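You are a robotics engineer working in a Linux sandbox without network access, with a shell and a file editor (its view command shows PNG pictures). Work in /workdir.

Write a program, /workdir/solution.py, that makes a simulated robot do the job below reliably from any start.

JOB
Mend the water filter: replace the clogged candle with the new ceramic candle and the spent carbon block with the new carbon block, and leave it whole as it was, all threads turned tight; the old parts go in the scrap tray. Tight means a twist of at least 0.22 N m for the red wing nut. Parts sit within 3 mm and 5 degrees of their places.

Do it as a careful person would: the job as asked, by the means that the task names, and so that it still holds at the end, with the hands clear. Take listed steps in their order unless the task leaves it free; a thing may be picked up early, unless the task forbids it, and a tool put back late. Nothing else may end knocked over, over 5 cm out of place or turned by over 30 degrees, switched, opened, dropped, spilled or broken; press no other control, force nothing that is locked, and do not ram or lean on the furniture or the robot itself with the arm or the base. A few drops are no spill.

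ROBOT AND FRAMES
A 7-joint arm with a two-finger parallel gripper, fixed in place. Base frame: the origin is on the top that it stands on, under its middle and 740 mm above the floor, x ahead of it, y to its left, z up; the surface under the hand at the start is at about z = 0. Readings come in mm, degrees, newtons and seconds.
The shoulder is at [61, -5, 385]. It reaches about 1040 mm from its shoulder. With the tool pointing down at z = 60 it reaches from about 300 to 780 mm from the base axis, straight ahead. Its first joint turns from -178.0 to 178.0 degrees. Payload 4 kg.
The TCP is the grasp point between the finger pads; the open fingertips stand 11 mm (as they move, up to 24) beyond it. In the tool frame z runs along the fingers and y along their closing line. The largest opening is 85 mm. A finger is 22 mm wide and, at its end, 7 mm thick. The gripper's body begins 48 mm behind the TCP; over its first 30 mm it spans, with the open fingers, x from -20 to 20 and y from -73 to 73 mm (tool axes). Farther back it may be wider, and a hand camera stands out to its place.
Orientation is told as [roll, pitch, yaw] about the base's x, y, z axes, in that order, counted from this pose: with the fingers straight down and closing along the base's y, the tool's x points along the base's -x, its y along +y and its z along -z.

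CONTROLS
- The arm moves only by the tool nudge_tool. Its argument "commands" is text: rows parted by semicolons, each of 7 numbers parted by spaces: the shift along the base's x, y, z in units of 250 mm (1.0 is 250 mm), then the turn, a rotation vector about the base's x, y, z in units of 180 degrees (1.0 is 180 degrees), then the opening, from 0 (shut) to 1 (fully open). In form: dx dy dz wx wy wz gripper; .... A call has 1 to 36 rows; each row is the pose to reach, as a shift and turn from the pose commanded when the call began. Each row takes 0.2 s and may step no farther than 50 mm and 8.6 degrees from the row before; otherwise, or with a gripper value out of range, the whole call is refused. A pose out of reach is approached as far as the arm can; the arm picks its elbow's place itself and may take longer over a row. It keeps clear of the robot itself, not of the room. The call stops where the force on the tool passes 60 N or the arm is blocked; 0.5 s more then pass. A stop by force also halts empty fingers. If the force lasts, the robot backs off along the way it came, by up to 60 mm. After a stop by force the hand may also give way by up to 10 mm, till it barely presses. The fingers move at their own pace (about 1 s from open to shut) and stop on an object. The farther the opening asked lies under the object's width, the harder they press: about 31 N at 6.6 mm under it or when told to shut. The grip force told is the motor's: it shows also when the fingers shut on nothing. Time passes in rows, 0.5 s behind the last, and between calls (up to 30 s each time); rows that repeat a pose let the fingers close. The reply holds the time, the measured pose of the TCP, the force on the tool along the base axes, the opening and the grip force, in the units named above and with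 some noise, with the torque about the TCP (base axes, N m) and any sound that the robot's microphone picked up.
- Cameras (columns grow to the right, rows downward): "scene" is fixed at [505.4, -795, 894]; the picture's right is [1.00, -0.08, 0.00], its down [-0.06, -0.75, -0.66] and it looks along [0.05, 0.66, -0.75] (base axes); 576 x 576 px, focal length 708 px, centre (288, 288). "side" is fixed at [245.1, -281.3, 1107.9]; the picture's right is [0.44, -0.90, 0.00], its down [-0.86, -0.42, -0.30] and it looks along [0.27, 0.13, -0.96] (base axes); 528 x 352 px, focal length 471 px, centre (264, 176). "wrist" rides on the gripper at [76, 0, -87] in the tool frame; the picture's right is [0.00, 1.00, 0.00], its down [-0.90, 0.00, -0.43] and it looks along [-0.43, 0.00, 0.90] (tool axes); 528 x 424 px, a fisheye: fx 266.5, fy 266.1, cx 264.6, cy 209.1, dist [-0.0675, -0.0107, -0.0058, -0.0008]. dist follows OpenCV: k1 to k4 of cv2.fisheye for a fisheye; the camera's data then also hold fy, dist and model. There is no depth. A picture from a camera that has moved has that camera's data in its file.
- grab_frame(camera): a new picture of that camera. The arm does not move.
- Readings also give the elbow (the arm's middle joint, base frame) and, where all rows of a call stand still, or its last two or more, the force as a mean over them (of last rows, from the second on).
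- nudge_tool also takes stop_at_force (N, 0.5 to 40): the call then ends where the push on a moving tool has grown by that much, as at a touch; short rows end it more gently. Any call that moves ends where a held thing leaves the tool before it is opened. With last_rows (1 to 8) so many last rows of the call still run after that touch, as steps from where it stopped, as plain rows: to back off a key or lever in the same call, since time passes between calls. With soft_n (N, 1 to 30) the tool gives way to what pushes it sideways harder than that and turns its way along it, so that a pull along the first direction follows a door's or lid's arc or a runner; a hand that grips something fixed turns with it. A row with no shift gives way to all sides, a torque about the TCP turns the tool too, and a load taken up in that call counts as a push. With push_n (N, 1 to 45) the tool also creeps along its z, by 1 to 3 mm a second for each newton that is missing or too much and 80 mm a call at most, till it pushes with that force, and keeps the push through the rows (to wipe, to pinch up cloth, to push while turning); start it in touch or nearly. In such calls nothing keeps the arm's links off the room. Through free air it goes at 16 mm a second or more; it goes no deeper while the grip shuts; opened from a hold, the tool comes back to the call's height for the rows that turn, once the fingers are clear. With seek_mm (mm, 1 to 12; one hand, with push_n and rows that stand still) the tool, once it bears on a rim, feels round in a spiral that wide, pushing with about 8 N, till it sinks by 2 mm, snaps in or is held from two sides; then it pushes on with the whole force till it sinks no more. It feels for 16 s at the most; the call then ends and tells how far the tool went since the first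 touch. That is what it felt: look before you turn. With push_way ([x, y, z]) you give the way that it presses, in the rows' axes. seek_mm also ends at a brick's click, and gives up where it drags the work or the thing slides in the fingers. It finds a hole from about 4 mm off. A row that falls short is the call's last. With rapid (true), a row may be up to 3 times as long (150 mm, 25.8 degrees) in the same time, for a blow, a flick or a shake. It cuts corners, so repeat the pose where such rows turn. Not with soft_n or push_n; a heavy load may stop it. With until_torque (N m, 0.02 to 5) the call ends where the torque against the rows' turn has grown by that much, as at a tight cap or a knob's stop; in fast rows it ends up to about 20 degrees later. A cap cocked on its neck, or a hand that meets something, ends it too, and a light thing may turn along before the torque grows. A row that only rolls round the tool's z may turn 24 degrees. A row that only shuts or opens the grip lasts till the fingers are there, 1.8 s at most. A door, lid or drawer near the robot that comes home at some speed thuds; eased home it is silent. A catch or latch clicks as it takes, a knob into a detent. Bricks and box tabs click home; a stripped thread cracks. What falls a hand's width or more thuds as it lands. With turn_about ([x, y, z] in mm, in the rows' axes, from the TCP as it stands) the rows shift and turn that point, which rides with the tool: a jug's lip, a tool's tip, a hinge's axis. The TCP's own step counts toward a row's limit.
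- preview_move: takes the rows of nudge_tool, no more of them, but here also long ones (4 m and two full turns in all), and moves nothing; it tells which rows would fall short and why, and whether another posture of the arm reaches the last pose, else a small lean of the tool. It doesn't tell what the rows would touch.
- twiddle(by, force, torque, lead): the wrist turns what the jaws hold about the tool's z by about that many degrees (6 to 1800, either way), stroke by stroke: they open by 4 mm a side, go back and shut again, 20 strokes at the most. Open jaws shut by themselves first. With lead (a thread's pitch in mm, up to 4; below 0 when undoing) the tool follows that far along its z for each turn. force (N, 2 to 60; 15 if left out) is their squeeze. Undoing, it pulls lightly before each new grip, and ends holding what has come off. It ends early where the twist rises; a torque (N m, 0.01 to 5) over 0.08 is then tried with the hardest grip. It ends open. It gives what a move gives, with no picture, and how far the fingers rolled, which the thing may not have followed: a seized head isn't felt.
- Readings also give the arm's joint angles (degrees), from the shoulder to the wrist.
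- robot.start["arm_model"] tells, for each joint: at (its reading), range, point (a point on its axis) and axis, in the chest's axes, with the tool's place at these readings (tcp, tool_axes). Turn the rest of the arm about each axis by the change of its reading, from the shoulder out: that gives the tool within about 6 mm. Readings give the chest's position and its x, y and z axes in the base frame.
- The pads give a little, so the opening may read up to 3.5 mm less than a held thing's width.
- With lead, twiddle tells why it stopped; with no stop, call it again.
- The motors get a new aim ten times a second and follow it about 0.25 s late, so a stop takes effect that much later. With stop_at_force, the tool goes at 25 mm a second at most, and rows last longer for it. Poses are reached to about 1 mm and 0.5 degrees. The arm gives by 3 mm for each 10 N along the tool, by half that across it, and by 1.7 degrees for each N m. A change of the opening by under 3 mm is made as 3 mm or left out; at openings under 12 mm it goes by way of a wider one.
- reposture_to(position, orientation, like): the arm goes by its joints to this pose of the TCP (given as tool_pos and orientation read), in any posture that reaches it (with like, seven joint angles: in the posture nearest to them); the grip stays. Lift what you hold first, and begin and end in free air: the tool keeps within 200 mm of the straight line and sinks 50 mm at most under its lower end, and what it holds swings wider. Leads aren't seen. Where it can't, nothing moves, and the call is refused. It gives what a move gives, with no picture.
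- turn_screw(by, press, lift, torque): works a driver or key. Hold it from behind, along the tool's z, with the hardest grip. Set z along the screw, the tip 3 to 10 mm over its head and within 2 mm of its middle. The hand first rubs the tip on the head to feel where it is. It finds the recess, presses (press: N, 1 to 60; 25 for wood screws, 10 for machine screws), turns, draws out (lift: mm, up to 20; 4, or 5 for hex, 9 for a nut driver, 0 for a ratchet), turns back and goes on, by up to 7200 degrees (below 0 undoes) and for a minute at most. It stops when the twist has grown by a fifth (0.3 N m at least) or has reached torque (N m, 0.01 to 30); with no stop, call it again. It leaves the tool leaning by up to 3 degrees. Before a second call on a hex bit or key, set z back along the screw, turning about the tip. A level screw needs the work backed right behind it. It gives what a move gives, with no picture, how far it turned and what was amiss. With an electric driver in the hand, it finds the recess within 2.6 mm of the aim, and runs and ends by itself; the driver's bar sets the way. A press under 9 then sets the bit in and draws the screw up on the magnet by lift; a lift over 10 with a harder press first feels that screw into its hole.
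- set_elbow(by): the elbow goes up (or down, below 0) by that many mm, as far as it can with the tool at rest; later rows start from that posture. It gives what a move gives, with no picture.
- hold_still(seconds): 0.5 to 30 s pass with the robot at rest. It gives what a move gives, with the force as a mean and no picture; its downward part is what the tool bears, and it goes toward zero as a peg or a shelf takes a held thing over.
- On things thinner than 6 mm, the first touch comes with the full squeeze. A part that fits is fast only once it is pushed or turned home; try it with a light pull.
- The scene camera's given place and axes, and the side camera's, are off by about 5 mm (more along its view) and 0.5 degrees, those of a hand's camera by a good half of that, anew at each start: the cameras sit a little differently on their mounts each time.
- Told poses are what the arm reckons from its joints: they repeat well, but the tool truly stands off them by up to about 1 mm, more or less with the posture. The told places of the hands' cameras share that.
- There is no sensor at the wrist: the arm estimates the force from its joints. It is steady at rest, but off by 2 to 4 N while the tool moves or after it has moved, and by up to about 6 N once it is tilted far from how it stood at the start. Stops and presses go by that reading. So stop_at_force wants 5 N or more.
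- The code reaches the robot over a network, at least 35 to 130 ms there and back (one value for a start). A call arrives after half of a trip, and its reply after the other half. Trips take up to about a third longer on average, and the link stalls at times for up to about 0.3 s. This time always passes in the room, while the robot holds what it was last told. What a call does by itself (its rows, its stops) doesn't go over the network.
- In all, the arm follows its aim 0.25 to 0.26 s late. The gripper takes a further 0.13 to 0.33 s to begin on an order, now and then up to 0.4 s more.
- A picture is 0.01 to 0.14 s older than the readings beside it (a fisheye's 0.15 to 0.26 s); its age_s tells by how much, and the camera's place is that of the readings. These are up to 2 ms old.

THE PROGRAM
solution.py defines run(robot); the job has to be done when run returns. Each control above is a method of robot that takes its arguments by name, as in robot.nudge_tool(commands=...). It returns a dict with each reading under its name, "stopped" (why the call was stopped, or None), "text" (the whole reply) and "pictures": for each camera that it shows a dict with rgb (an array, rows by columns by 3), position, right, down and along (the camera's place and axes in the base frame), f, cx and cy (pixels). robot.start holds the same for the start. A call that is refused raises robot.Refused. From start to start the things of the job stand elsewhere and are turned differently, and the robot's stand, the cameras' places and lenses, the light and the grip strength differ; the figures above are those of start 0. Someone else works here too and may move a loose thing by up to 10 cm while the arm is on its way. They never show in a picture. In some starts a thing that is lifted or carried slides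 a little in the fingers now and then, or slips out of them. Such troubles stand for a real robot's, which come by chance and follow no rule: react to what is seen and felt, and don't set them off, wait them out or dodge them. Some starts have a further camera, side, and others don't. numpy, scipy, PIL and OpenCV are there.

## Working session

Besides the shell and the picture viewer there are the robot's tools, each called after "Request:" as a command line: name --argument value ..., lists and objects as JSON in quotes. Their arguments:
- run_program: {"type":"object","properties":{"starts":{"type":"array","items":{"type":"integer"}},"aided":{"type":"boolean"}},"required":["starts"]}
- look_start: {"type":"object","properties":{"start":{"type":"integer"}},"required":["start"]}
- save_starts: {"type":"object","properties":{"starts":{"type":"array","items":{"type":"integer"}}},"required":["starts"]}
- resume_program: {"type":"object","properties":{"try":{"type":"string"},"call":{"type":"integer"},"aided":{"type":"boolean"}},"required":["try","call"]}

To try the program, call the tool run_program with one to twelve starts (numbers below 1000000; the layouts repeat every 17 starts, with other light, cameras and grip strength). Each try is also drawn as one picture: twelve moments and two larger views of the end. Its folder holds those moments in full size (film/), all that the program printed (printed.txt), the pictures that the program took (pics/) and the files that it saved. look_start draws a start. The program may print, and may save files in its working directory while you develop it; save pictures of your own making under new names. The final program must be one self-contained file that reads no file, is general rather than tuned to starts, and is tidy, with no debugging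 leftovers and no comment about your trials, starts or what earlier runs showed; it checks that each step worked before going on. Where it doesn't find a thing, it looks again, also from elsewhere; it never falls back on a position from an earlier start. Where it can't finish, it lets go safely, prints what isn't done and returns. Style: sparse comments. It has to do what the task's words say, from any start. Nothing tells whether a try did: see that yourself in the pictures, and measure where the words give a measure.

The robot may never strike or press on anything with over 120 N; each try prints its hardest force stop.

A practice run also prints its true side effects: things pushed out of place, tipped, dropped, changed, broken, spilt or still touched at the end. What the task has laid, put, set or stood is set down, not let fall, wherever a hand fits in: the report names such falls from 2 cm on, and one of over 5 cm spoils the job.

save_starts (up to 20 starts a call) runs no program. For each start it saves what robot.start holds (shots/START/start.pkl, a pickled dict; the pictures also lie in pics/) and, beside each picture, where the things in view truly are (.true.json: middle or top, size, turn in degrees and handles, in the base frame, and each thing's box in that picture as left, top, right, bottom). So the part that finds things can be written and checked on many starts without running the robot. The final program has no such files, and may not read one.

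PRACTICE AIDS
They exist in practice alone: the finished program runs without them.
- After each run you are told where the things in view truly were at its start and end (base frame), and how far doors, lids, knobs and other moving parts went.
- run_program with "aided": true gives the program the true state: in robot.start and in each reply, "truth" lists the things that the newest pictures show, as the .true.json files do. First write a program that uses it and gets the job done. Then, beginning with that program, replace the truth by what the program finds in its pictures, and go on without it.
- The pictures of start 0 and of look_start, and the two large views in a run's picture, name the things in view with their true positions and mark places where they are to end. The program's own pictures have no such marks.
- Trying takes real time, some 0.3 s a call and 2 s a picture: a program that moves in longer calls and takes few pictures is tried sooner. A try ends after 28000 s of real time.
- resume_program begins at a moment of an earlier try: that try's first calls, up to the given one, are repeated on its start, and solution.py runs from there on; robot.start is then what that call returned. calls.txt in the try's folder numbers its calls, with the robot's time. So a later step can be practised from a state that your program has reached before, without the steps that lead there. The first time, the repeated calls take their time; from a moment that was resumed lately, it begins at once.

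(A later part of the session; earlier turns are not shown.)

```bash
cd /workdir; ls; wc -l src/*.py dev/*.py; cat build1.sh; cat src/a_geometry.py
```

```text
build1.sh
dev
pics
runs
shots
solution.py
src
start0
  292 src/a_geometry.py
  113 src/b_room.py
  202 src/c_hand.py
  213 src/c_view.py
   88 src/d_plan.py
  299 src/e_job.py
   16 dev/chroma.py
   19 dev/col.py
   20 dev/e1.py
   11 dev/e10.py
    5 dev/e11.py
   16 dev/e12.py
   10 dev/e2.py
   25 dev/e3.py
   28 dev/e4.py
   26 dev/e5.py
   26 dev/e6.py
   29 dev/e7.py
   29 dev/e8.py
   15 dev/e9.py
   65 dev/fake.py
   19 dev/lay.py
   71 dev/lib0.py
   20 dev/mont.py
   19 dev/replay.py
   16 dev/sheet.py
   16 dev/smp.py
  179 dev/truth_eyes.py
   43 dev/tune.py
   31 dev/vis.py
 1961 total
cd /workdir; cat src/a_geometry.py src/b_room.py src/c_view.py src/c_hand.py src/d_plan.py src/e_job.py dev/truth_eyes.py > solution.py
"""Mend the water filter: take it apart, swap candle and carbon block, and put it together again.

Lengths are in mm and angles in degrees. Poses are 4x4 matrices in the base frame. A part's frame
lies in the middle of its foot, with z along its axis.
"""
import contextlib
import copy
import itertools

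import cv2
import numpy as np
from scipy.ndimage import map_coordinates
from scipy.spatial.transform import Rotation


class Setback(Exception):
    """A step went wrong; look again and repeat it."""


class GiveUp(Exception):
    """The job cannot be finished."""


# ---------------------------------------------------------------- poses

def shift(x=0.0, y=0.0, z=0.0):
    T = np.eye(4)
    T[:3, 3] = x, y, z
    return T


def turn(axis, angle):
    c, s = np.cos(np.radians(angle)), np.sin(np.radians(angle))
    i, j = (axis + 1) % 3, (axis + 2) % 3
    T = np.eye(4)
    T[i, i], T[i, j], T[j, i], T[j, j] = c, -s, s, c
    return T


def rx(angle):
    return turn(0, angle)


def ry(angle):
    return turn(1, angle)


def rz(angle):
    return turn(2, angle)


def inv(T):
    return np.linalg.inv(T)


def apply(T, points):
    return np.asarray(points, float) @ T[:3, :3].T + T[:3, 3]


def norm(v):
    return np.linalg.norm(v, axis=-1)


def unit(v):
    return v / np.maximum(norm(v), 1e-9)[..., None]


def wrap(angle):
    return (angle + 180.0) % 360.0 - 180.0


def bearing(v):
    return np.degrees(np.arctan2(v[1], v[0]))


def lean(T):
    return np.degrees(np.arccos(np.clip(T[2, 2], -1, 1)))


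def up(T, dz):
    return shift(z=dz) @ T


def pointing(heading, tilt=0.0):
    """Tool axes with the camera toward heading and the fingers leaning that way by tilt."""
    return rz(heading) @ ry(-tilt) @ rx(180)


# ---------------------------------------------------------------- arm

SHOULDER = np.array([60.0, 0.0, 385.0])
UPPER_ARM, FOREARM, WRIST_TO_TCP = 420.8, 314.4, 309.5
JOINT_LOW = np.array([-170, -120, -1, 12, -170, -113, -168])
JOINT_HIGH = np.array([170, 120, 1, 142, 170, 113, 168])


def joints_for(T):
    """Joint angles with the elbow up, or None if the pose is out of reach."""
    w = T[:3, 3] - T[:3, 2] * WRIST_TO_TCP - SHOULDER
    cos_elbow = (w @ w - UPPER_ARM ** 2 - FOREARM ** 2) / (2 * UPPER_ARM * FOREARM)
    if abs(cos_elbow) > 1:
        return None
    elbow = np.degrees(np.arccos(cos_elbow))
    bend = bearing([UPPER_ARM + FOREARM * cos_elbow, FOREARM * np.sin(np.radians(elbow))])
    pan, lift = bearing(w), bearing([w[2], np.hypot(w[0], w[1])]) - bend
    M = ry(-lift - elbow) @ rz(-pan) @ T
    roll, pitch = bearing(M[:2, 2]), lean(M)
    if abs(roll) > 90:
        roll, pitch = wrap(roll + 180), -pitch
    spin = bearing((ry(-pitch) @ rz(-roll) @ M)[:2, 0])
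    q = np.array([pan, lift, 0.0, elbow, -roll, pitch, wrap(180 - spin)])
    return q if np.all((q >= JOINT_LOW) & (q <= JOINT_HIGH)) else None


def tool_at(q):
    return (shift(*SHOULDER) @ rz(q[0]) @ ry(q[1]) @ rz(-q[2]) @ shift(z=UPPER_ARM) @ ry(q[3]) @ rz(-q[4])
            @ shift(z=FOREARM) @ ry(q[5]) @ rz(180 - q[6]) @ shift(z=WRIST_TO_TCP))


def azimuth(p):
    return bearing(p[:2] - SHOULDER[:2])


def fingertip(gap):
    return np.interp(gap, [26, 40, 58, 70, 85], [24, 22.5, 19.5, 17.5, 11])


def hand_balls(gap):
    """The hand as balls (x, y, z, radius) in the tool frame."""
    y, tip = gap / 2, fingertip(gap)
    side = [(x, y + 4, tip - back, 4) for x in (-7, 0, 7) for back in (4, 11, 19, 27, 35)]
    side += [(x, y + out, tip - back, 10) for x in (-8, 8) for out, back in ((10, 44), (22, 52))]
    side += [(0, y / 2 + 40, tip / 2 - 62, 15), (0, 52, -78, 18), (0, 22, -69, 21), (-43, 10, -85, 18),
             (-43, 10, -112, 18), (62, 26, -145, 30)]
    middle = [(0, 0, -69, 21), (86, 0, -92, 21), (88, 0, -108, 18), (55, 0, -118, 15)]
    middle += [(0, 0, z, 44) for z in range(-112, -330, -30)]
    return np.array(side + [(x, -y, z, r) for x, y, z, r in side] + middle, float)


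# ---------------------------------------------------------------- things

def box(x0, x1, y0, y1, z0, z1, corner=0.0):
    """A solid as middle, half sizes and the radius of its upright corners."""
    return (x0 + x1) / 2, (y0 + y1) / 2, (z0 + z1) / 2, (x1 - x0) / 2, (y1 - y0) / 2, (z1 - z0) / 2, corner


def rod(radius, z0, z1, x=0.0, y=0.0):
    return box(x - radius, x + radius, y - radius, y + radius, z0, z1, radius)


def distance_to(solids, points):
    solids = np.asarray(solids)[:, None]
    q = np.abs(points - solids[..., :3]) - solids[..., 3:6]
    a, b = q[..., 0] + solids[..., 6], q[..., 1] + solids[..., 6]
    flat = np.hypot(np.maximum(a, 0), np.maximum(b, 0)) + np.minimum(np.maximum(a, b), 0) - solids[..., 6]
    inside = np.minimum(np.maximum(flat, q[..., 2]), 0)
    return (np.hypot(np.maximum(flat, 0), np.maximum(q[..., 2], 0)) + inside).min(axis=0)


EDGE = np.dtype([("point", float, 3), ("tangent", float, 3), ("faces", float, (2, 3)), ("marked", bool), ("colour", "U6")])


def circle(radius, z, x=0.0, sides=36):
    a = np.linspace(0, 2 * np.pi, sides, endpoint=False)
    return np.column_stack([x + radius * np.cos(a), radius * np.sin(a), np.full(sides, z)])


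def oblong(x, y, z, corner=0.0):
    a = np.radians([[0, 30, 60, 90] if corner else [45]] + np.array([[0], [90], [180], [270]]))
    signs = np.array([[1, 1], [-1, 1], [-1, -1], [1, -1]])[:, None]
    flat = signs * (x - corner, y - corner) + corner * np.stack([np.cos(a), np.sin(a)], axis=-1)
    return np.column_stack([flat.reshape(-1, 2), np.full(a.size, z)])


def edge_points(a, b, faces, marked, colour, spacing):
    n = max(int(round(norm(b - a) / spacing)), 1)
    return [(a + (b - a) * (k + 0.5) / n, unit(b - a), faces, marked, colour) for k in range(n)]


def loft(rings, colours, marked=(), spacing=4.0):
    """Edge points of a shape through some rings, from its foot up; marked rings show as lines."""
    rings, colours = np.array(rings), np.broadcast_to(colours, len(rings))
    onward = np.roll(rings, -1, axis=1)
    sides = unit(np.cross((onward - rings)[:-1], np.diff(rings, axis=0)))
    ends = np.broadcast_to([0.0, 0.0, 1.0], sides[:1].shape)
    faces, points = np.concatenate([-ends, sides, ends]), []
    for i, j in np.ndindex(rings.shape[:2]):
        points += edge_points(rings[i, j], onward[i, j], faces[i:i + 2, j], i in marked, colours[i], spacing)
        if i < len(sides):
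            points += edge_points(rings[i, j], rings[i + 1, j], sides[i, [j - 1, j]], False, colours[i], spacing)
    return np.array(points, EDGE)


def lathe(profile, colours, marked=(), sides=36, spacing=4.0):
    return loft([circle(r, z, 0, sides) for r, z in profile], colours, marked, spacing)


def dome(radius, top, corner):
    """The profile of a rounded upper rim."""
    return [(radius - corner * (1 - np.cos(a)), top - corner * (1 - np.sin(a))) for a in np.radians([0, 22, 45, 68, 90])]


def line_on(ring, colour, facing=(0.0, 0.0, 1.0), spacing=4.0):
    """Edge points of a closed line on a flat face."""
    return np.array([p for a, b in zip(ring, np.roll(ring, -1, axis=0))
                     for p in edge_points(a, b, [facing, facing], True, colour, spacing)], EDGE)


PLATE_TOP, SOCKET, SPIGOT_TOP, ROD_TOP = 30.0, 57.0, 50.0, 187.0
BAR_SEAT, NUT_SEAT, THREAD_TOP, PITCH = 157.0, 169.0, 176.0, 1.25
TRAY_FLOOR = 4.0
ANY_WAY = tuple(range(0, 360, 15))


class Thing:
    solids = ()

    def __init__(self, name, pose=None):
        self.name, self.pose = name, pose

    def distance(self, points):
        return distance_to(self.solids, apply(inv(self.pose), points))

    def opaque(self):
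        return self.solids


class Stand(Thing):
    solids = (box(-108, 108, -135, 215, 85, 132), rod(115, 0, 90), rod(52, 130, 440, x=60),
              rod(40, 130, 1200, x=-60, y=165))


class Base(Thing):
    solids = (box(-105, 105, -55, 55, 0, 39), rod(4, 30, ROD_TOP), box(92, 159, 33, 68, 30, 135),
              box(-141, -105, -6, 6, 8, 22))


class Tray(Thing):
    solids = (box(-101, -95, -76, 76, 0, 36), box(95, 101, -76, 76, 0, 36),
              box(-101, 101, -76, -70, 0, 36), box(-101, 101, 70, 76, 0, 36))


class Part(Thing):
    """A thing to be moved. It is pinched at grip_height on its axis, grip_reach beyond the TCP."""
    width = height = grip_height = grip_reach = 0.0
    headings = ANY_WAY
    keeps_heading = False

    def balls(self):
        r = self.width / 2
        return np.array([(0, 0, z, r * 1.1) for z in np.linspace(r * 0.8, self.height - r * 0.8, 6)])

    def middle(self):
        return apply(self.pose, [0, 0, self.height / 2])

    def standing(self):
        return lean(self.pose) < 20


class Candle(Part):
    width, height, grip_height = 40.0, 110.0, 84.0
    solids = (rod(20, 0, 110),)


class Block(Part):
    width, height, grip_height = 40.7, 107.0, 86.0
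    solids = (rod(20.5, 0, 107),)


class Bell(Part):
    width, height, grip_height = 58.3, 135.0, 106.0
    solids = (rod(29.5, 0, 127), rod(5, 127, 135))
    keeps_heading = True


class Bar(Part):
    width, height, grip_height, grip_reach = 26.0, 12.0, 6.0, 20.0
    solids = (box(-76, 76, -13, 13, 0, 12),)
    headings = (0, 180)
    keeps_heading = True

    def balls(self):
        return np.array([(x, y, 6, 7) for x in np.linspace(-70, 70, 13) for y in (-7, 7)])


class Nut(Part):
    width, height, grip_height, grip_reach = 15.2, 18.0, 6.0, 20.0
    solids = (rod(7.6, 0, 10), box(-20.5, 20.5, -3, 3, 4, 18))
    headings = (0, 180)

    def balls(self):
        return np.array([(0, 0, 8, 8), (-14, 0, 12, 7), (14, 0, 12, 7)], float)
```

```bash
cd /workdir; cat src/b_room.py src/c_view.py
```

```text
# ---------------------------------------------------------------- the room

CELL, MAP_CORNER, MAP_SIZE = 10.0, np.array([-600.0, -1100.0]), (190, 220)
TALLEST = 275.0


def map_points():
    i, j = np.indices(MAP_SIZE)
    return np.stack([MAP_CORNER[0] + i * CELL, MAP_CORNER[1] + j * CELL, np.zeros(MAP_SIZE)], axis=-1)


def map_value(grid, points):
    at = (np.asarray(points)[..., :2] - MAP_CORNER) / CELL
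    return map_coordinates(grid, [at[..., 0].ravel(), at[..., 1].ravel()], order=1, mode="nearest").reshape(at.shape[:-1])


def disc(radius):
    return cv2.getStructuringElement(cv2.MORPH_ELLIPSE, (2 * radius + 1, 2 * radius + 1))


class Room:
    """Where the things are, where the table is bare and where something tall stands on it."""

    def __init__(self):
        self.stand, self.base, self.tray = Stand("stand", np.eye(4)), Base("filter base"), Tray("scrap tray")
        self.nut, self.bar = Nut("wing nut"), Bar("clamp bar")
        self.bells = [Bell("candle's bell"), Bell("carbon block's bell")]
        self.old = [Candle("clogged candle"), Block("spent carbon block")]
        self.new = [Candle("new candle"), Block("new carbon block")]
        self.parts = [self.nut, self.bar] + self.bells + self.old + self.new
        self.to_tall = np.full(MAP_SIZE, 1000.0)
        self.to_edge = np.zeros(MAP_SIZE)
        self.wall = np.array([0.0, 0.0, 1000.0])

    def things(self, skip=()):
        return [t for t in [self.stand, self.base, self.tray] + self.parts if t.pose is not None and t not in skip]

    def seat(self, part):
        """The pose that a part has in the whole filter."""
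        if part is self.nut or part is self.bar:
            return self.base.pose @ shift(z=NUT_SEAT if part is self.nut else BAR_SEAT)
        side = next(group.index(part) for group in (self.bells, self.old, self.new) if part in group)
        return self.base.pose @ shift(SOCKET * (2 * side - 1), 0, PLATE_TOP)

    def map_table(self, views):
        points = map_points()
        bare, pale = np.zeros(MAP_SIZE, bool), np.zeros(MAP_SIZE, bool)
        for view in sorted(views, key=lambda view: view.fixed):
            steep = view.position[2] > 0.5 * norm(points - view.position)
            bare |= steep & (view.sample("wood", points) > 0.5) & ~(pale & view.fixed)
            pale |= steep & (view.sample("pale", points) > 0.5) & (not view.fixed)
        for thing in self.things():
            if thing is self.tray:
                bare |= np.all(np.abs(apply(inv(thing.pose), points)[..., :2]) < (115, 90), axis=-1)
            else:
                above = points.reshape(-1, 3) + (0, 0, 100 if thing is self.stand else 15)
                bare |= thing.distance(above).reshape(MAP_SIZE) < 15
        bare = cv2.morphologyEx(bare.astype(np.uint8), cv2.MORPH_CLOSE, disc(3))
        bare = cv2.morphologyEx(bare, cv2.MORPH_OPEN, disc(2))
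        _, labels = cv2.connectedComponents(bare)
        bare = (labels == np.argmax(np.bincount(labels[bare > 0]))).astype(np.uint8)
        table = cv2.fillConvexPoly(np.zeros_like(bare), cv2.convexHull(cv2.findNonZero(bare)), 1)
        tall = cv2.morphologyEx(pale.astype(np.uint8), cv2.MORPH_CLOSE, disc(5)) & (table - bare)
        tall = cv2.morphologyEx(tall, cv2.MORPH_OPEN, disc(3))
        self.to_edge = cv2.distanceTransform(bare, cv2.DIST_L2, 5) * CELL - CELL / 2
        self.to_tall = np.minimum(cv2.distanceTransform(1 - tall, cv2.DIST_L2, 5), 100) * CELL - CELL / 2
        if tall.any():
            self.find_wall(points[table > 0, :2], np.median(points[tall > 0, :2], axis=0))

    def find_wall(self, table, leaflet):
        """The table's long side behind the leaflet is taken for a wall: a line a x + b y + c = 0."""
        corners = cv2.boxPoints(cv2.minAreaRect(table.astype(np.float32))).astype(float)
        across = unit(min(corners[1] - corners[0], corners[2] - corners[1], key=norm))
        inward = across * np.sign(across @ (corners.mean(axis=0) - leaflet))
        self.wall = np.append(inward, -max((corners @ inward).min(), leaflet @ inward - 300) - 25)

    def clearances(self, poses, balls, skip=()):
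        """Free space round the balls in each pose: a row for each thing, tall things, the wall and the table."""
        poses = np.asarray(poses)
        points = (np.einsum("nij,bj->nbi", poses[:, :3, :3], balls[:, :3]) + poses[:, None, :3, 3]).reshape(-1, 3)
        rows = [thing.distance(points) for thing in self.things(skip)]
        rows.append(np.hypot(np.maximum(map_value(self.to_tall, points), 0), np.maximum(points[:, 2] - TALLEST, 0)))
        rows += [points[:, :2] @ self.wall[:2] + self.wall[2], points[:, 2]]
        return (np.reshape(rows, (len(rows), len(poses), -1)) - balls[:, 3]).min(axis=2)

    def free_spots(self, part, count=8):
        """Bare places to set a part down, with their costs, the best first."""
        points = map_points()[::2, ::2].reshape(-1, 3)
        reach = norm(points[:, :2] - SHOULDER[:2])
        points, reach = points[(reach > 290) & (reach < 680)], reach[(reach > 290) & (reach < 680)]
        size = 76 if part is self.bar else 30
        others = [t.distance(points + (0, 0, z)) for t in self.things([part]) for z in (10, 100)]
        space = np.minimum(np.min(others, axis=0), map_value(self.to_tall, points) - 40) - size
        edge = map_value(self.to_edge, points) - size
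        in_tray = np.all(np.abs(apply(inv(self.tray.pose), points)[:, :2]) < (100, 75), axis=-1)
        cost = (0.1 * norm(points[:, :2] - part.middle()[:2]) + 0.5 * np.maximum(95 - space, 0)
                + 0.4 * np.maximum(130 - edge, 0) + 0.3 * np.maximum(np.abs(reach - 490) - 130, 0))
        cost[(space < 25) | (edge < 30) | in_tray] = np.inf
        spots = []
        while len(spots) < count and cost.min() < np.inf:
            best = np.argmin(cost)
            spots.append((cost[best], shift(*points[best])))
            cost[norm(points - points[best]) < 70] = np.inf
        return spots

    def tray_spots(self, part):
        """Free places on the tray's floor, with their costs."""
        others = [t for t in self.old if t is not part]
        spots = [(0.1 * abs(abs(x) - 45) + 0.15 * abs(y), self.tray.pose @ shift(x, y, TRAY_FLOOR))
                 for x in (-45, 45, -60, 60, -15, 15) for y in (0, -28, 28)]
        return [(cost, T) for cost, T in spots if all(t.distance(T[None, :3, 3] + (0, 0, 20))[0] > 42 for t in others)]


# ---------------------------------------------------------------- pictures

EDGE_WAYS = 12


def ramp(x, low, high):
    return np.clip((x - low) / (high - low), 0, 1)


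def blur(image, sigma):
    return cv2.GaussianBlur(image, (0, 0), sigma)


def pick_out(image, at):
    """Values of a picture at any array of pixel places; zero outside it."""
    return map_coordinates(image, [at[..., 1], at[..., 0]], order=1)


def colour_maps(rgb, wood):
    """How much each pixel looks like each material. Colours are told relative to the table's wood."""
    r, g, b = np.moveaxis(blur(rgb, 0.7) + 4, -1, 0)
    red, yellow = np.log(r / g), np.log(g / b)
    if wood is None:
        likely = (red > 0.17) & (red < 0.45) & (yellow > 0.33) & (yellow < 0.6) & (g > 70) & (r < 250)
        wood = [np.median(c[likely]) for c in (red, yellow, g)] if likely.sum() > 500 else [0.26, 0.44, 135.0]
    red, yellow, light = red - wood[0], yellow - wood[1], g / wood[2]
    red = np.where(r > 252, np.maximum(red, np.minimum(0.6 * yellow + 0.08, 0)), red)
    grey = ramp(red, -0.45, -0.35) * ramp(yellow, -0.65, -0.55)
    return wood, {
        "wood": ramp(np.abs(red), 0.11, 0.07) * ramp(np.abs(yellow), 0.15, 0.09) * ramp(light, 0.38, 0.5),
        "pale": ramp(red + yellow, -0.12, -0.25) * grey * ramp(light, 0.6, 0.8),
        "grey": ramp(red + yellow, -0.08, -0.2) * grey * ramp(light, 0.25, 0.4),
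        "dark": ramp(light, 0.55, 0.38) * ramp(red, 0.2, 0.1) * grey,
        "brown": ramp(light, 0.85, 0.65) * ramp(red, 0.02, 0.1) * ramp(red, 0.6, 0.45) * ramp(yellow, -0.25, -0.15),
        "blue": ramp(yellow, -0.45, -0.62) * ramp(red, -0.25, -0.4),
        "green": ramp(red, -0.35, -0.5) * ramp(yellow, -0.4, -0.25),
        "red": ramp(red - 0.6 * yellow, 0.4, 0.6) * ramp(red, 0.3, 0.45),
        "orange": ramp(red, 0.17, 0.3) * ramp(yellow, -0.08, 0.02) * ramp(light, 0.25, 0.35),
        "any": np.ones_like(light)}


def edge_maps(rgb):
    """The strength of edges that run across each of EDGE_WAYS directions."""
    image = blur(rgb, 0.8)
    grey = image.mean(axis=2, keepdims=True)
    image = np.dstack([grey, 1.6 * (image - grey)])
    gain = 160 / (blur(grey[..., 0], 3) + 30)
    gx, gy = (cv2.Scharr(image, -1, dx, 1 - dx, scale=1 / 32) for dx in (1, 0))
    plus, cross = (gx * gx - gy * gy).sum(axis=2), 2 * (gx * gy).sum(axis=2)
    angles = np.linspace(0, 2 * np.pi, EDGE_WAYS, endpoint=False)
    return np.array([gain * np.sqrt(np.maximum(plus * np.cos(a) + cross * np.sin(a), 0)) for a in angles], np.float32)


def way_of(normals):
    return np.round(np.arctan2(normals[..., 1], normals[..., 0]) * EDGE_WAYS / np.pi).astype(int) % EDGE_WAYS


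def firm(edge):
    return ramp(edge, 1.5, 7.0)


class View:
    """A picture with its camera, and the hand's balls in the base frame."""

    def __init__(self, picture, hand, mount=np.eye(4), wood=None):
        self.lens, self.fixed, self.hand = picture, "dist" not in picture, hand
        self.told = shift(*picture["position"])
        axes = np.column_stack([picture["right"], picture["down"], picture["along"]])
        self.told[:3, :3] = Rotation.from_matrix(axes).as_matrix()
        self.mount(mount)
        rgb = np.asarray(picture["rgb"], np.float32)
        self.wood, self.maps = colour_maps(rgb, wood)
        self.edges = edge_maps(rgb)
        self.wide_edges = np.array([blur(cv2.dilate(firm(e), disc(1)), 1.0) for e in self.edges])
        self.lit = np.ones(rgb.shape[:2], np.float32)
        if not self.fixed:
            v, u = np.indices(rgb.shape[:2])
            self.lit *= np.hypot(u - picture["cx"], v - picture["cy"]) < 0.94 * picture["f"]

    def mount(self, offset):
        """Set how far the camera stands off its told pose."""
        self.camera = self.told @ offset
        self.position = self.camera[:3, 3]

    def project(self, points, nudge=np.eye(4)):
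        lens = self.lens
        x, y, z = np.moveaxis(apply(inv(self.camera @ nudge), points), -1, 0)
        if self.fixed:
            scale = 1 / np.maximum(z, 1e-3)
        else:
            r = np.maximum(np.hypot(x, y), 1e-9)
            t = np.minimum(np.arctan2(r, z), 1.35)
            scale = t * np.polyval([*lens["dist"][::-1], 1], t * t) / r
        return np.stack([lens["cx"] + lens["f"] * scale * x, lens["cy"] + lens.get("fy", lens["f"]) * scale * y], axis=-1)

    def sample(self, name, points):
        return pick_out(self.maps[name], self.project(points))

    def sees(self, points, screens):
        """Which points lie in the picture, hidden neither by the hand nor by screens: (thing, pose, margin)."""
        rays, far = unit(self.position - points), norm(self.position - points)
        seen = pick_out(self.lit, self.project(points)) > 0.99
        to_balls = self.hand[:, :3] - points[:, None]
        along = np.clip(np.einsum("nbi,ni->nb", to_balls, rays), 0, None)
        seen &= np.all(norm(to_balls - along[..., None] * rays[:, None]) > self.hand[:, 3], axis=1)
        steps = np.minimum(np.arange(4.0, 260.0, 6.0), far[:, None])
        way = (points[:, None] + steps[..., None] * rays[:, None]).reshape(-1, 3)
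        for thing, pose, margin in screens:
            seen &= distance_to(thing.opaque(), apply(inv(pose), way)).reshape(steps.shape).min(axis=1) > margin
        return seen


# ---------------------------------------------------------------- fitting outlines

def nudge(step):
    """A small motion from three shifts and three turns."""
    T = shift(*step[:3])
    T[:3, :3] = Rotation.from_rotvec(step[3:], degrees=True).as_matrix()
    return T


class Outline:
    """The edges that a thing at a pose shows in a view."""

    def __init__(self, view, thing, pose, others):
        edges = thing.edges
        eye = apply(inv(pose), view.position) - edges["point"]
        front = np.einsum("nfi,ni->nf", edges["faces"], eye) > 0
        edges = edges[(front[:, 0] != front[:, 1]) | (edges["marked"] & front[:, 0])]
        screens = [(thing, pose, -2.5)] + [(other, other.pose, 0.5) for other in others]
        edges = edges[view.sees(apply(pose, edges["point"]), screens)]
        self.view, self.points, self.tangents, self.colours = view, edges["point"], edges["tangent"], edges["colour"]

    def pixels(self, poses):
        """Places and normals in the picture, for one pose or a stack of them."""
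        axes = np.swapaxes(poses[..., :3, :3], -1, -2)
        points = self.points @ axes + poses[..., None, :3, 3]
        at = self.view.project(points)
        along = unit(self.view.project(points + self.tangents @ axes) - at)
        return at, np.stack([-along[..., 1], along[..., 0]], axis=-1)

    def tint(self, at, normals):
        """How well the colour beside each place suits its edge."""
        suits = np.ones(at.shape[:-1])
        for name in set(self.colours) - {"any"}:
            mine, image = self.colours == name, self.view.maps[name]
            a, b = (pick_out(image, at[..., mine, :] + side * normals[..., mine, :]) for side in (-2.2, 2.2))
            suits[..., mine] = 0.25 + 0.75 * np.maximum(a, b) * (1 - 0.6 * np.minimum(a, b))
        return suits

    def support(self, poses):
        """For each pose, how much of the outline lies on edges of the right colour."""
        at, normals = self.pixels(poses)
        maps = self.view.wide_edges
        u, v = (np.clip(np.round(at[..., k]).astype(int), 0, maps.shape[2 - k] - 1) for k in (0, 1))
        return (maps[way_of(normals), v, u] * self.tint(at, normals)).sum(axis=-1)

    def match(self, pose, reach):
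        """The likeliest edge across each point: its place, its normal and its weight."""
        at, normals = self.pixels(pose)
        steps = np.arange(-2.5 * reach - 1, 2.5 * reach + 1.01, 0.5)
        places = at + steps[:, None, None] * normals
        ways = np.broadcast_to(way_of(normals), places.shape[:2])
        edge = map_coordinates(self.view.edges, [ways, places[..., 1], places[..., 0]], order=1)
        before, here, after = edge[:-2], edge[1:-1], edge[2:]
        weight = (here >= before) * (here > after) * firm(here) * (here / (here + 5)) ** 0.5
        weight = weight * self.tint(places[1:-1], np.broadcast_to(normals, places[1:-1].shape))
        best = np.argmax(weight * np.exp(-0.5 * (steps[1:-1, None] / reach) ** 2), axis=0), np.arange(len(at))
        bend = np.minimum(before[best] - 2 * here[best] + after[best], -1e-6)
        offset = steps[1:-1][best[0]] + np.clip(0.25 * (before[best] - after[best]) / bend, -0.5, 0.5)
        return at + offset[:, None] * normals, normals, weight[best]


def fit(views, thing, pose, others, frame, slack, mount_slack=np.zeros(6), reaches=(3, 2, 1.5, 1.2, 1.2)):
    """Pull a pose onto the edges in the views.

    slack tells how far it may be off in each of the six ways of frame; mount_slack the same for the camera.
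    Returns the pose, the camera's motion and the share of the outline that was found.
    """
    slack = np.concatenate([slack, mount_slack])
    ways, step, share = np.diag(slack)[slack > 0], np.zeros(np.count_nonzero(slack)), 0.0

    def state(step):
        move = step @ ways
        return frame @ nudge(move[:6]) @ inv(frame) @ pose, nudge(move[6:])

    for reach in reaches:
        now, camera = state(step)
        moved = [copy.copy(view) for view in views]
        for view in moved:
            view.mount(inv(view.told) @ view.camera @ camera)
        outlines = [Outline(view, thing, now, others) for view in moved]
        found = [(o, *o.match(now, reach)) for o in outlines if len(o.points)]
        if not found:
            return pose, np.eye(4), 0.0

        def misses(step):
            T, C = state(step)
            return np.concatenate([((o.view.project(apply(T, o.points), inv(camera) @ C) - at) * normals).sum(axis=1)
                                   for o, at, normals, _ in found])

        miss, trust = misses(step), np.concatenate([weight for *_, weight in found])
        J = np.column_stack([(misses(step + 0.01 * d) - miss) / 0.01 for d in np.eye(len(step))])
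        left = miss
        for scale in (reach, 0.6 * reach, 0.5 * reach):
            weight = trust / (1 + (left / scale) ** 2)
            change = -np.linalg.solve(J.T * weight @ J + np.eye(len(step)), J.T * weight @ miss + step)
            left = miss + J @ change
        step = step + change
        share = np.mean(trust * np.exp(-(left / 1.5) ** 2))
    return (*state(step), share)
```

```bash
cd /workdir; cat src/c_hand.py src/d_plan.py
```

```text
# ---------------------------------------------------------------- moving

TOLD_AXES = np.diag([-1.0, 1.0, -1.0])
ABOVE_ALL = TALLEST + 100


class Hand:
    """Moves the arm, and keeps track of its pose and of what it holds."""

    def __init__(self, robot, room):
        self.robot, self.room = robot, room
        self.read(robot.start)
        self.aim = self.pose
        self.opening = min(self.gap, 85.0)
        self.held = self.grip = None

    def read(self, reply):
        self.pose = shift(*reply["tool_pos"])
        self.pose[:3, :3] = Rotation.from_euler("xyz", reply["orientation"], degrees=True).as_matrix() @ TOLD_AXES
        self.joints = np.array(reply["joint angles"], float)
        self.gap = reply["finger_gap"]
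        self.twist = reply["moment"][2]
        self.stopped = reply["stopped"]

    def settle(self, target):
        """Note where a move ended; True if it got there."""
        arrived = not self.stopped and norm(self.pose[:3, 3] - target[:3, 3]) < 5
        self.aim = target if arrived else self.pose
        if self.held:
            if self.gap < self.held.width - 5:
                self.lose()
            self.held.pose = self.pose @ self.grip
        return arrived

    def lose(self):
        part, self.held = self.held, None
        part.pose = self.pose @ self.grip
        raise Slipped(part)

    def rows(self, steps, **options):
        """steps are (shift, rotation vector) from the commanded pose."""
        text = "; ".join(" ".join("%.5f" % v for v in (*np.divide(d, 250), *np.divide(w, 180), self.opening / 85))
                         for d, w in steps)
        self.read(self.robot.nudge_tool(commands=text, **options))

    def line(self, target, step=30.0, angle=8.0, **options):
        """Go straight to a pose; True if nothing stopped the hand."""
        start = self.aim
        d = target[:3, 3] - start[:3, 3]
        w = Rotation.from_matrix(target[:3, :3] @ start[:3, :3].T).as_rotvec(degrees=True)
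        n = int(np.clip(np.ceil(max(norm(d) / step, norm(w) / angle)), 1, 36))
        self.rows([(d * k / n, w * k / n) for k in range(1, n + 1)], **options)
        arrived = self.settle(target)
        if not arrived and "stop_at_force" in options and norm(d) > 0:
            self.aim = shift(*unit(d) * (unit(d) @ (self.pose[:3, 3] - target[:3, 3]))) @ target
        return arrived

    def feel(self, target, force=7.0):
        return self.line(target, step=5.0, stop_at_force=force)

    def roll(self, angle, rise=0.0, step=22.5, **options):
        """Turn about the upright through the TCP."""
        p = self.aim[:3, 3]
        target = shift(*p) @ shift(z=rise) @ rz(angle) @ shift(*-p) @ self.aim
        n = int(np.ceil(abs(angle) / step)) or 1
        self.rows([((0, 0, rise * k / n), (0, 0, angle * k / n)) for k in range(1, n + 1)], **options)
        return self.settle(target)

    def open(self, gap):
        if abs(gap - self.opening) > 1:
            self.opening = gap
            self.rows([((0, 0, 0), (0, 0, 0))])
            if self.stopped:
                self.aim = self.pose

    def mean_twist(self, count=8):
        twists = []
        for _ in range(count):
            self.read(self.robot.hold_still(seconds=0.5))
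            twists.append(self.twist)
        return np.mean(twists)

    def take(self, part):
        self.held, self.grip = part, inv(self.pose) @ part.pose

    def release(self, gap):
        self.held = None
        self.open(gap)

    def balls(self):
        balls = hand_balls(self.gap)
        if self.held:
            load = self.held.balls()
            balls = np.vstack([balls, np.column_stack([apply(self.grip, load[:, :3]), load[:, 3]])])
        return balls

    def swing(self, target):
        """Go to a pose by the joints; where the arm refuses that, follow the same way in rows."""
        goal = joints_for(target)
        told = Rotation.from_matrix(target[:3, :3] @ TOLD_AXES).as_euler("xyz", degrees=True)
        try:
            self.read(self.robot.reposture_to(position=target[:3, 3].tolist(), orientation=told.tolist(), like=goal.tolist()))
            arrived = self.settle(target)
        except self.robot.Refused:
            arrived = all(self.line(T) for T in joint_way(self.joints, goal, self.pose, 3)[0] + [target])
        if not arrived:
            raise Setback("the arm was stopped on its way")

    def route_cost(self, stops):
        """Cost of going through some poses: time, height and nearness to things."""
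        q, here, poses, cost = self.joints, self.pose, [], 0.0
        for stop in stops:
            goal, line = joints_for(stop), here[:3, 3] - stop[:3, 3]
            if goal is None:
                return np.inf
            if upright_leg(here, stop):
                leg, span = [shift(*line * t) @ stop for t in np.linspace(1, 0, int(norm(line) / 20) + 2)[1:]], norm(line) / 8
                if joints_for(leg[len(leg) // 2]) is None:
                    return np.inf
            else:
                leg, span = joint_way(q, goal, here)
            off = np.array([T[:3, 3] for T in leg]) - stop[:3, 3]
            if norm(np.cross(off, unit(line))).max() > 170 or off[:, 2].min() < min(0, line[2]) - 40:
                return np.inf
            poses += leg
            cost += 1 + span / 20 + 0.3 * wrist_cost(goal)
            q, here = goal, stop
        clear = self.room.clearances(poses, self.balls(), skip=[self.held]).min(axis=0)
        ends = self.room.clearances([self.pose, stops[-1]], self.balls(), skip=[self.held]).min(axis=0)
        if clear.min() < min(6.0, ends.min() - 1.5):
            return np.inf
        height_cost = (0.05 if self.held else 0.005) * max(T[2, 3] for T in poses)
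        return cost + height_cost + 0.03 * np.sum(np.maximum(22 - clear, 0) ** 2)

    def travel(self, target):
        """Go to a pose through free air, no higher than need be."""
        routes = [[target]]
        low = min(self.pose[2, 3], target[2, 3])
        if low > ABOVE_ALL and not self.held:
            return self.swing(target)
        for z in np.arange(low + 30, 560, 35):
            first, last = lifted(self.aim, z), lifted(target, z)
            routes += [first + [target], last + [target], first + last + [target]]
            for half in halfway(first[0] if first else self.aim, last[0] if last else target):
                routes += [first + [half] + last + [target], first + [half, target], [half] + last + [target]]
        costs = [self.route_cost(route) for route in routes]
        if min(costs) == np.inf:
            raise Setback("no free way for the arm")
        for stop in routes[int(np.argmin(costs))]:
            if not upright_leg(self.pose, stop):
                self.swing(stop)
            elif not self.line(stop):
                raise Setback("the arm was stopped on its way")


class Slipped(Setback):
    def __init__(self, part):
        super().__init__("the %s slipped out" % part.name)
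        self.part = part


def lifted(T, z):
    """The pose raised to z and drawn into reach, as a list of at most one pose."""
    if z < T[2, 3] + 10:
        return []
    outward = np.append(unit(T[:2, 3] - SHOULDER[:2]), 0)
    for pull in (0, 20, -20, 45, -45, 80, -80, 130, 190, 260):
        raised = shift(*-pull * outward) @ up(T, z - T[2, 3])
        if joints_for(raised) is not None:
            return [raised]
    return []


def upright_leg(A, B):
    """Whether the way from one pose to the other is a steep, straight line."""
    d = B[:3, 3] - A[:3, 3]
    return np.abs(A[:3, :3] - B[:3, :3]).max() < 0.03 and norm(d[:2]) < abs(d[2]) + 10


def halfway(A, B):
    """Poses between two others: by the joints, and with the tool pointing down at their height."""
    a, b = joints_for(A), joints_for(B)
    if a is None or b is None:
        return []
    middle = tool_at((a + b) / 2)
    upright = shift(*middle[:2, 3], max(A[2, 3], B[2, 3])) @ pointing(azimuth(middle[:3, 3]) + (a[6] + b[6]) / 2)
    return [middle, upright]


def joint_way(q, goal, here, coarseness=1):
    """The tool's poses while the joints turn evenly to goal, and the largest turn."""
    error = here[:3, 3] - tool_at(q)[:3, 3]
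    span = np.abs(goal - q).max()
    n = int(max(norm(tool_at(goal)[:3, 3] - here[:3, 3]) / 20, span / 8) / coarseness) + 2
    return [shift(*error * (1 - t)) @ tool_at(q + (goal - q) * t) for t in np.linspace(0, 1, n)[1:]], span


def wrist_cost(q):
    """A wrist that is twisted sideways or stretched out makes for wide swings."""
    return 0.4 * max(abs(q[4]) - 25, 0) + 0.5 * max(25 - q[5], 0)


# ---------------------------------------------------------------- choosing grips

TILTS = (0, 10, -10, 20, -20, 32, -32, 45, -45, 57, -57, 70, -70, 90, -90)
SPARE_OPENING = 24.0
HOVER = 55.0


def grip_pose(part, heading, tilt):
    """The tool's pose in the part's frame."""
    return shift(z=part.grip_height) @ pointing(heading, tilt) @ shift(z=-part.grip_reach)


def above_table(T, gap):
    """The pose, raised just enough for the fingertips to pass over the table."""
    corners = [(x, y, fingertip(gap)) for x in (-11, 11) for y in (-gap / 2 - 7, gap / 2 + 7)]
    return up(T, max(0.0, 2.0 - apply(T, corners)[:, 2].min()))


def opening_for(part):
    return min(part.width + SPARE_OPENING, 85.0)


def pose_cost(room, part, T, rise):
    """How awkward it is to have the open hand round the part at T, and to come and go from above."""
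    postures = [joints_for(up(T, dz)) for dz in (-4, 0, rise / 2, rise)]
    if any(q is None for q in postures) or np.abs(np.diff(postures, axis=0)).max() > 25:
        return np.inf
    poses = [up(T, dz) for dz in np.linspace(0, rise, 4)]
    clear = room.clearances(poses, hand_balls(opening_for(part)), skip=[part]).min(axis=1)
    if clear.min() < 0.5:
        return np.inf
    q = postures[-1]
    return (0.08 * np.sum(np.maximum(25 - clear[:-1], 0) ** 2) + 0.03 * abs(q[6]) + 0.3 * max(abs(q[6]) - 125, 0)
            + 0.3 * max(35 - q[3], 0) + 0.5 * max(postures[0][3] - 135, 0) + wrist_cost(q))


def handy(room, part):
    """Whether the part can be taken nearly from above."""
    grips = (part.pose @ grip_pose(part, heading, tilt) for tilt in TILTS[:5] for heading in part.headings)
    return any(pose_cost(room, part, T, HOVER) < 40 for T in grips)


def rise_for(room, part, pose):
    """How far a part must go up from a pose to be free of the filter, the tray or the table."""
    on_base = apply(inv(room.base.pose), pose[:3, 3])
    if abs(on_base[0]) > 105 or abs(on_base[1]) > 55 or lean(pose) > 30:
        return HOVER
    clear_at = {Nut: ROD_TOP + 14, Bar: ROD_TOP + 14, Bell: 154.0}.get(type(part), SPIGOT_TOP + 25)
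    return max(clear_at - pose[2, 3], 25.0)


def plan_move(room, part, goals, most_tilt=90, heading_matters=False):
    """The cheapest grip that suits the part where it is and at one of the goals, a list of (cost, pose).

    Returns the tool's pose to grip at and the part's pose to be, or None.
    """
    best, choice = np.inf, None
    rise = max(rise_for(room, part, part.pose), HOVER)
    for tilt in TILTS:
        base_cost = 0.5 * abs(tilt)
        if abs(tilt) > most_tilt or base_cost >= best:
            break
        picks = []
        for heading in part.headings:
            wanted = part.pose @ grip_pose(part, heading, tilt)
            T = above_table(wanted, part.width)
            if T[2, 3] - wanted[2, 3] < 9:
                askew = abs(T[2, 1]) * 40
                picks.append((base_cost + askew + pose_cost(room, part, T, rise), heading, T))
        picks = sorted((p for p in picks if p[0] < best), key=lambda p: p[0])
        for goal_cost, goal in goals:
            if not picks or picks[0][0] + goal_cost >= best:
                continue
            grip = inv(part.pose) @ picks[0][2]
            for spin in part.headings if heading_matters and part is room.bar else ANY_WAY:
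                same = [p for p in picks if p[1] == (picks[0][1] + spin) % 360]
                pick, end, extra = picks[0], goal @ rz(spin), 0
                if heading_matters and part.keeps_heading:
                    pick, end, extra = (same[0], goal, 0) if same else (pick, end, 40)
                T = end @ (grip if pick is picks[0] else inv(part.pose) @ pick[2])
                cost = pick[0] + goal_cost + extra + pose_cost(room, part, T, rise_for(room, part, end))
                if cost < np.inf:
                    cost += 0.03 * abs(joints_for(T)[6] - joints_for(pick[2])[6])
                if cost < best:
                    best, choice = cost, (pick[2], end)
    return choice
```

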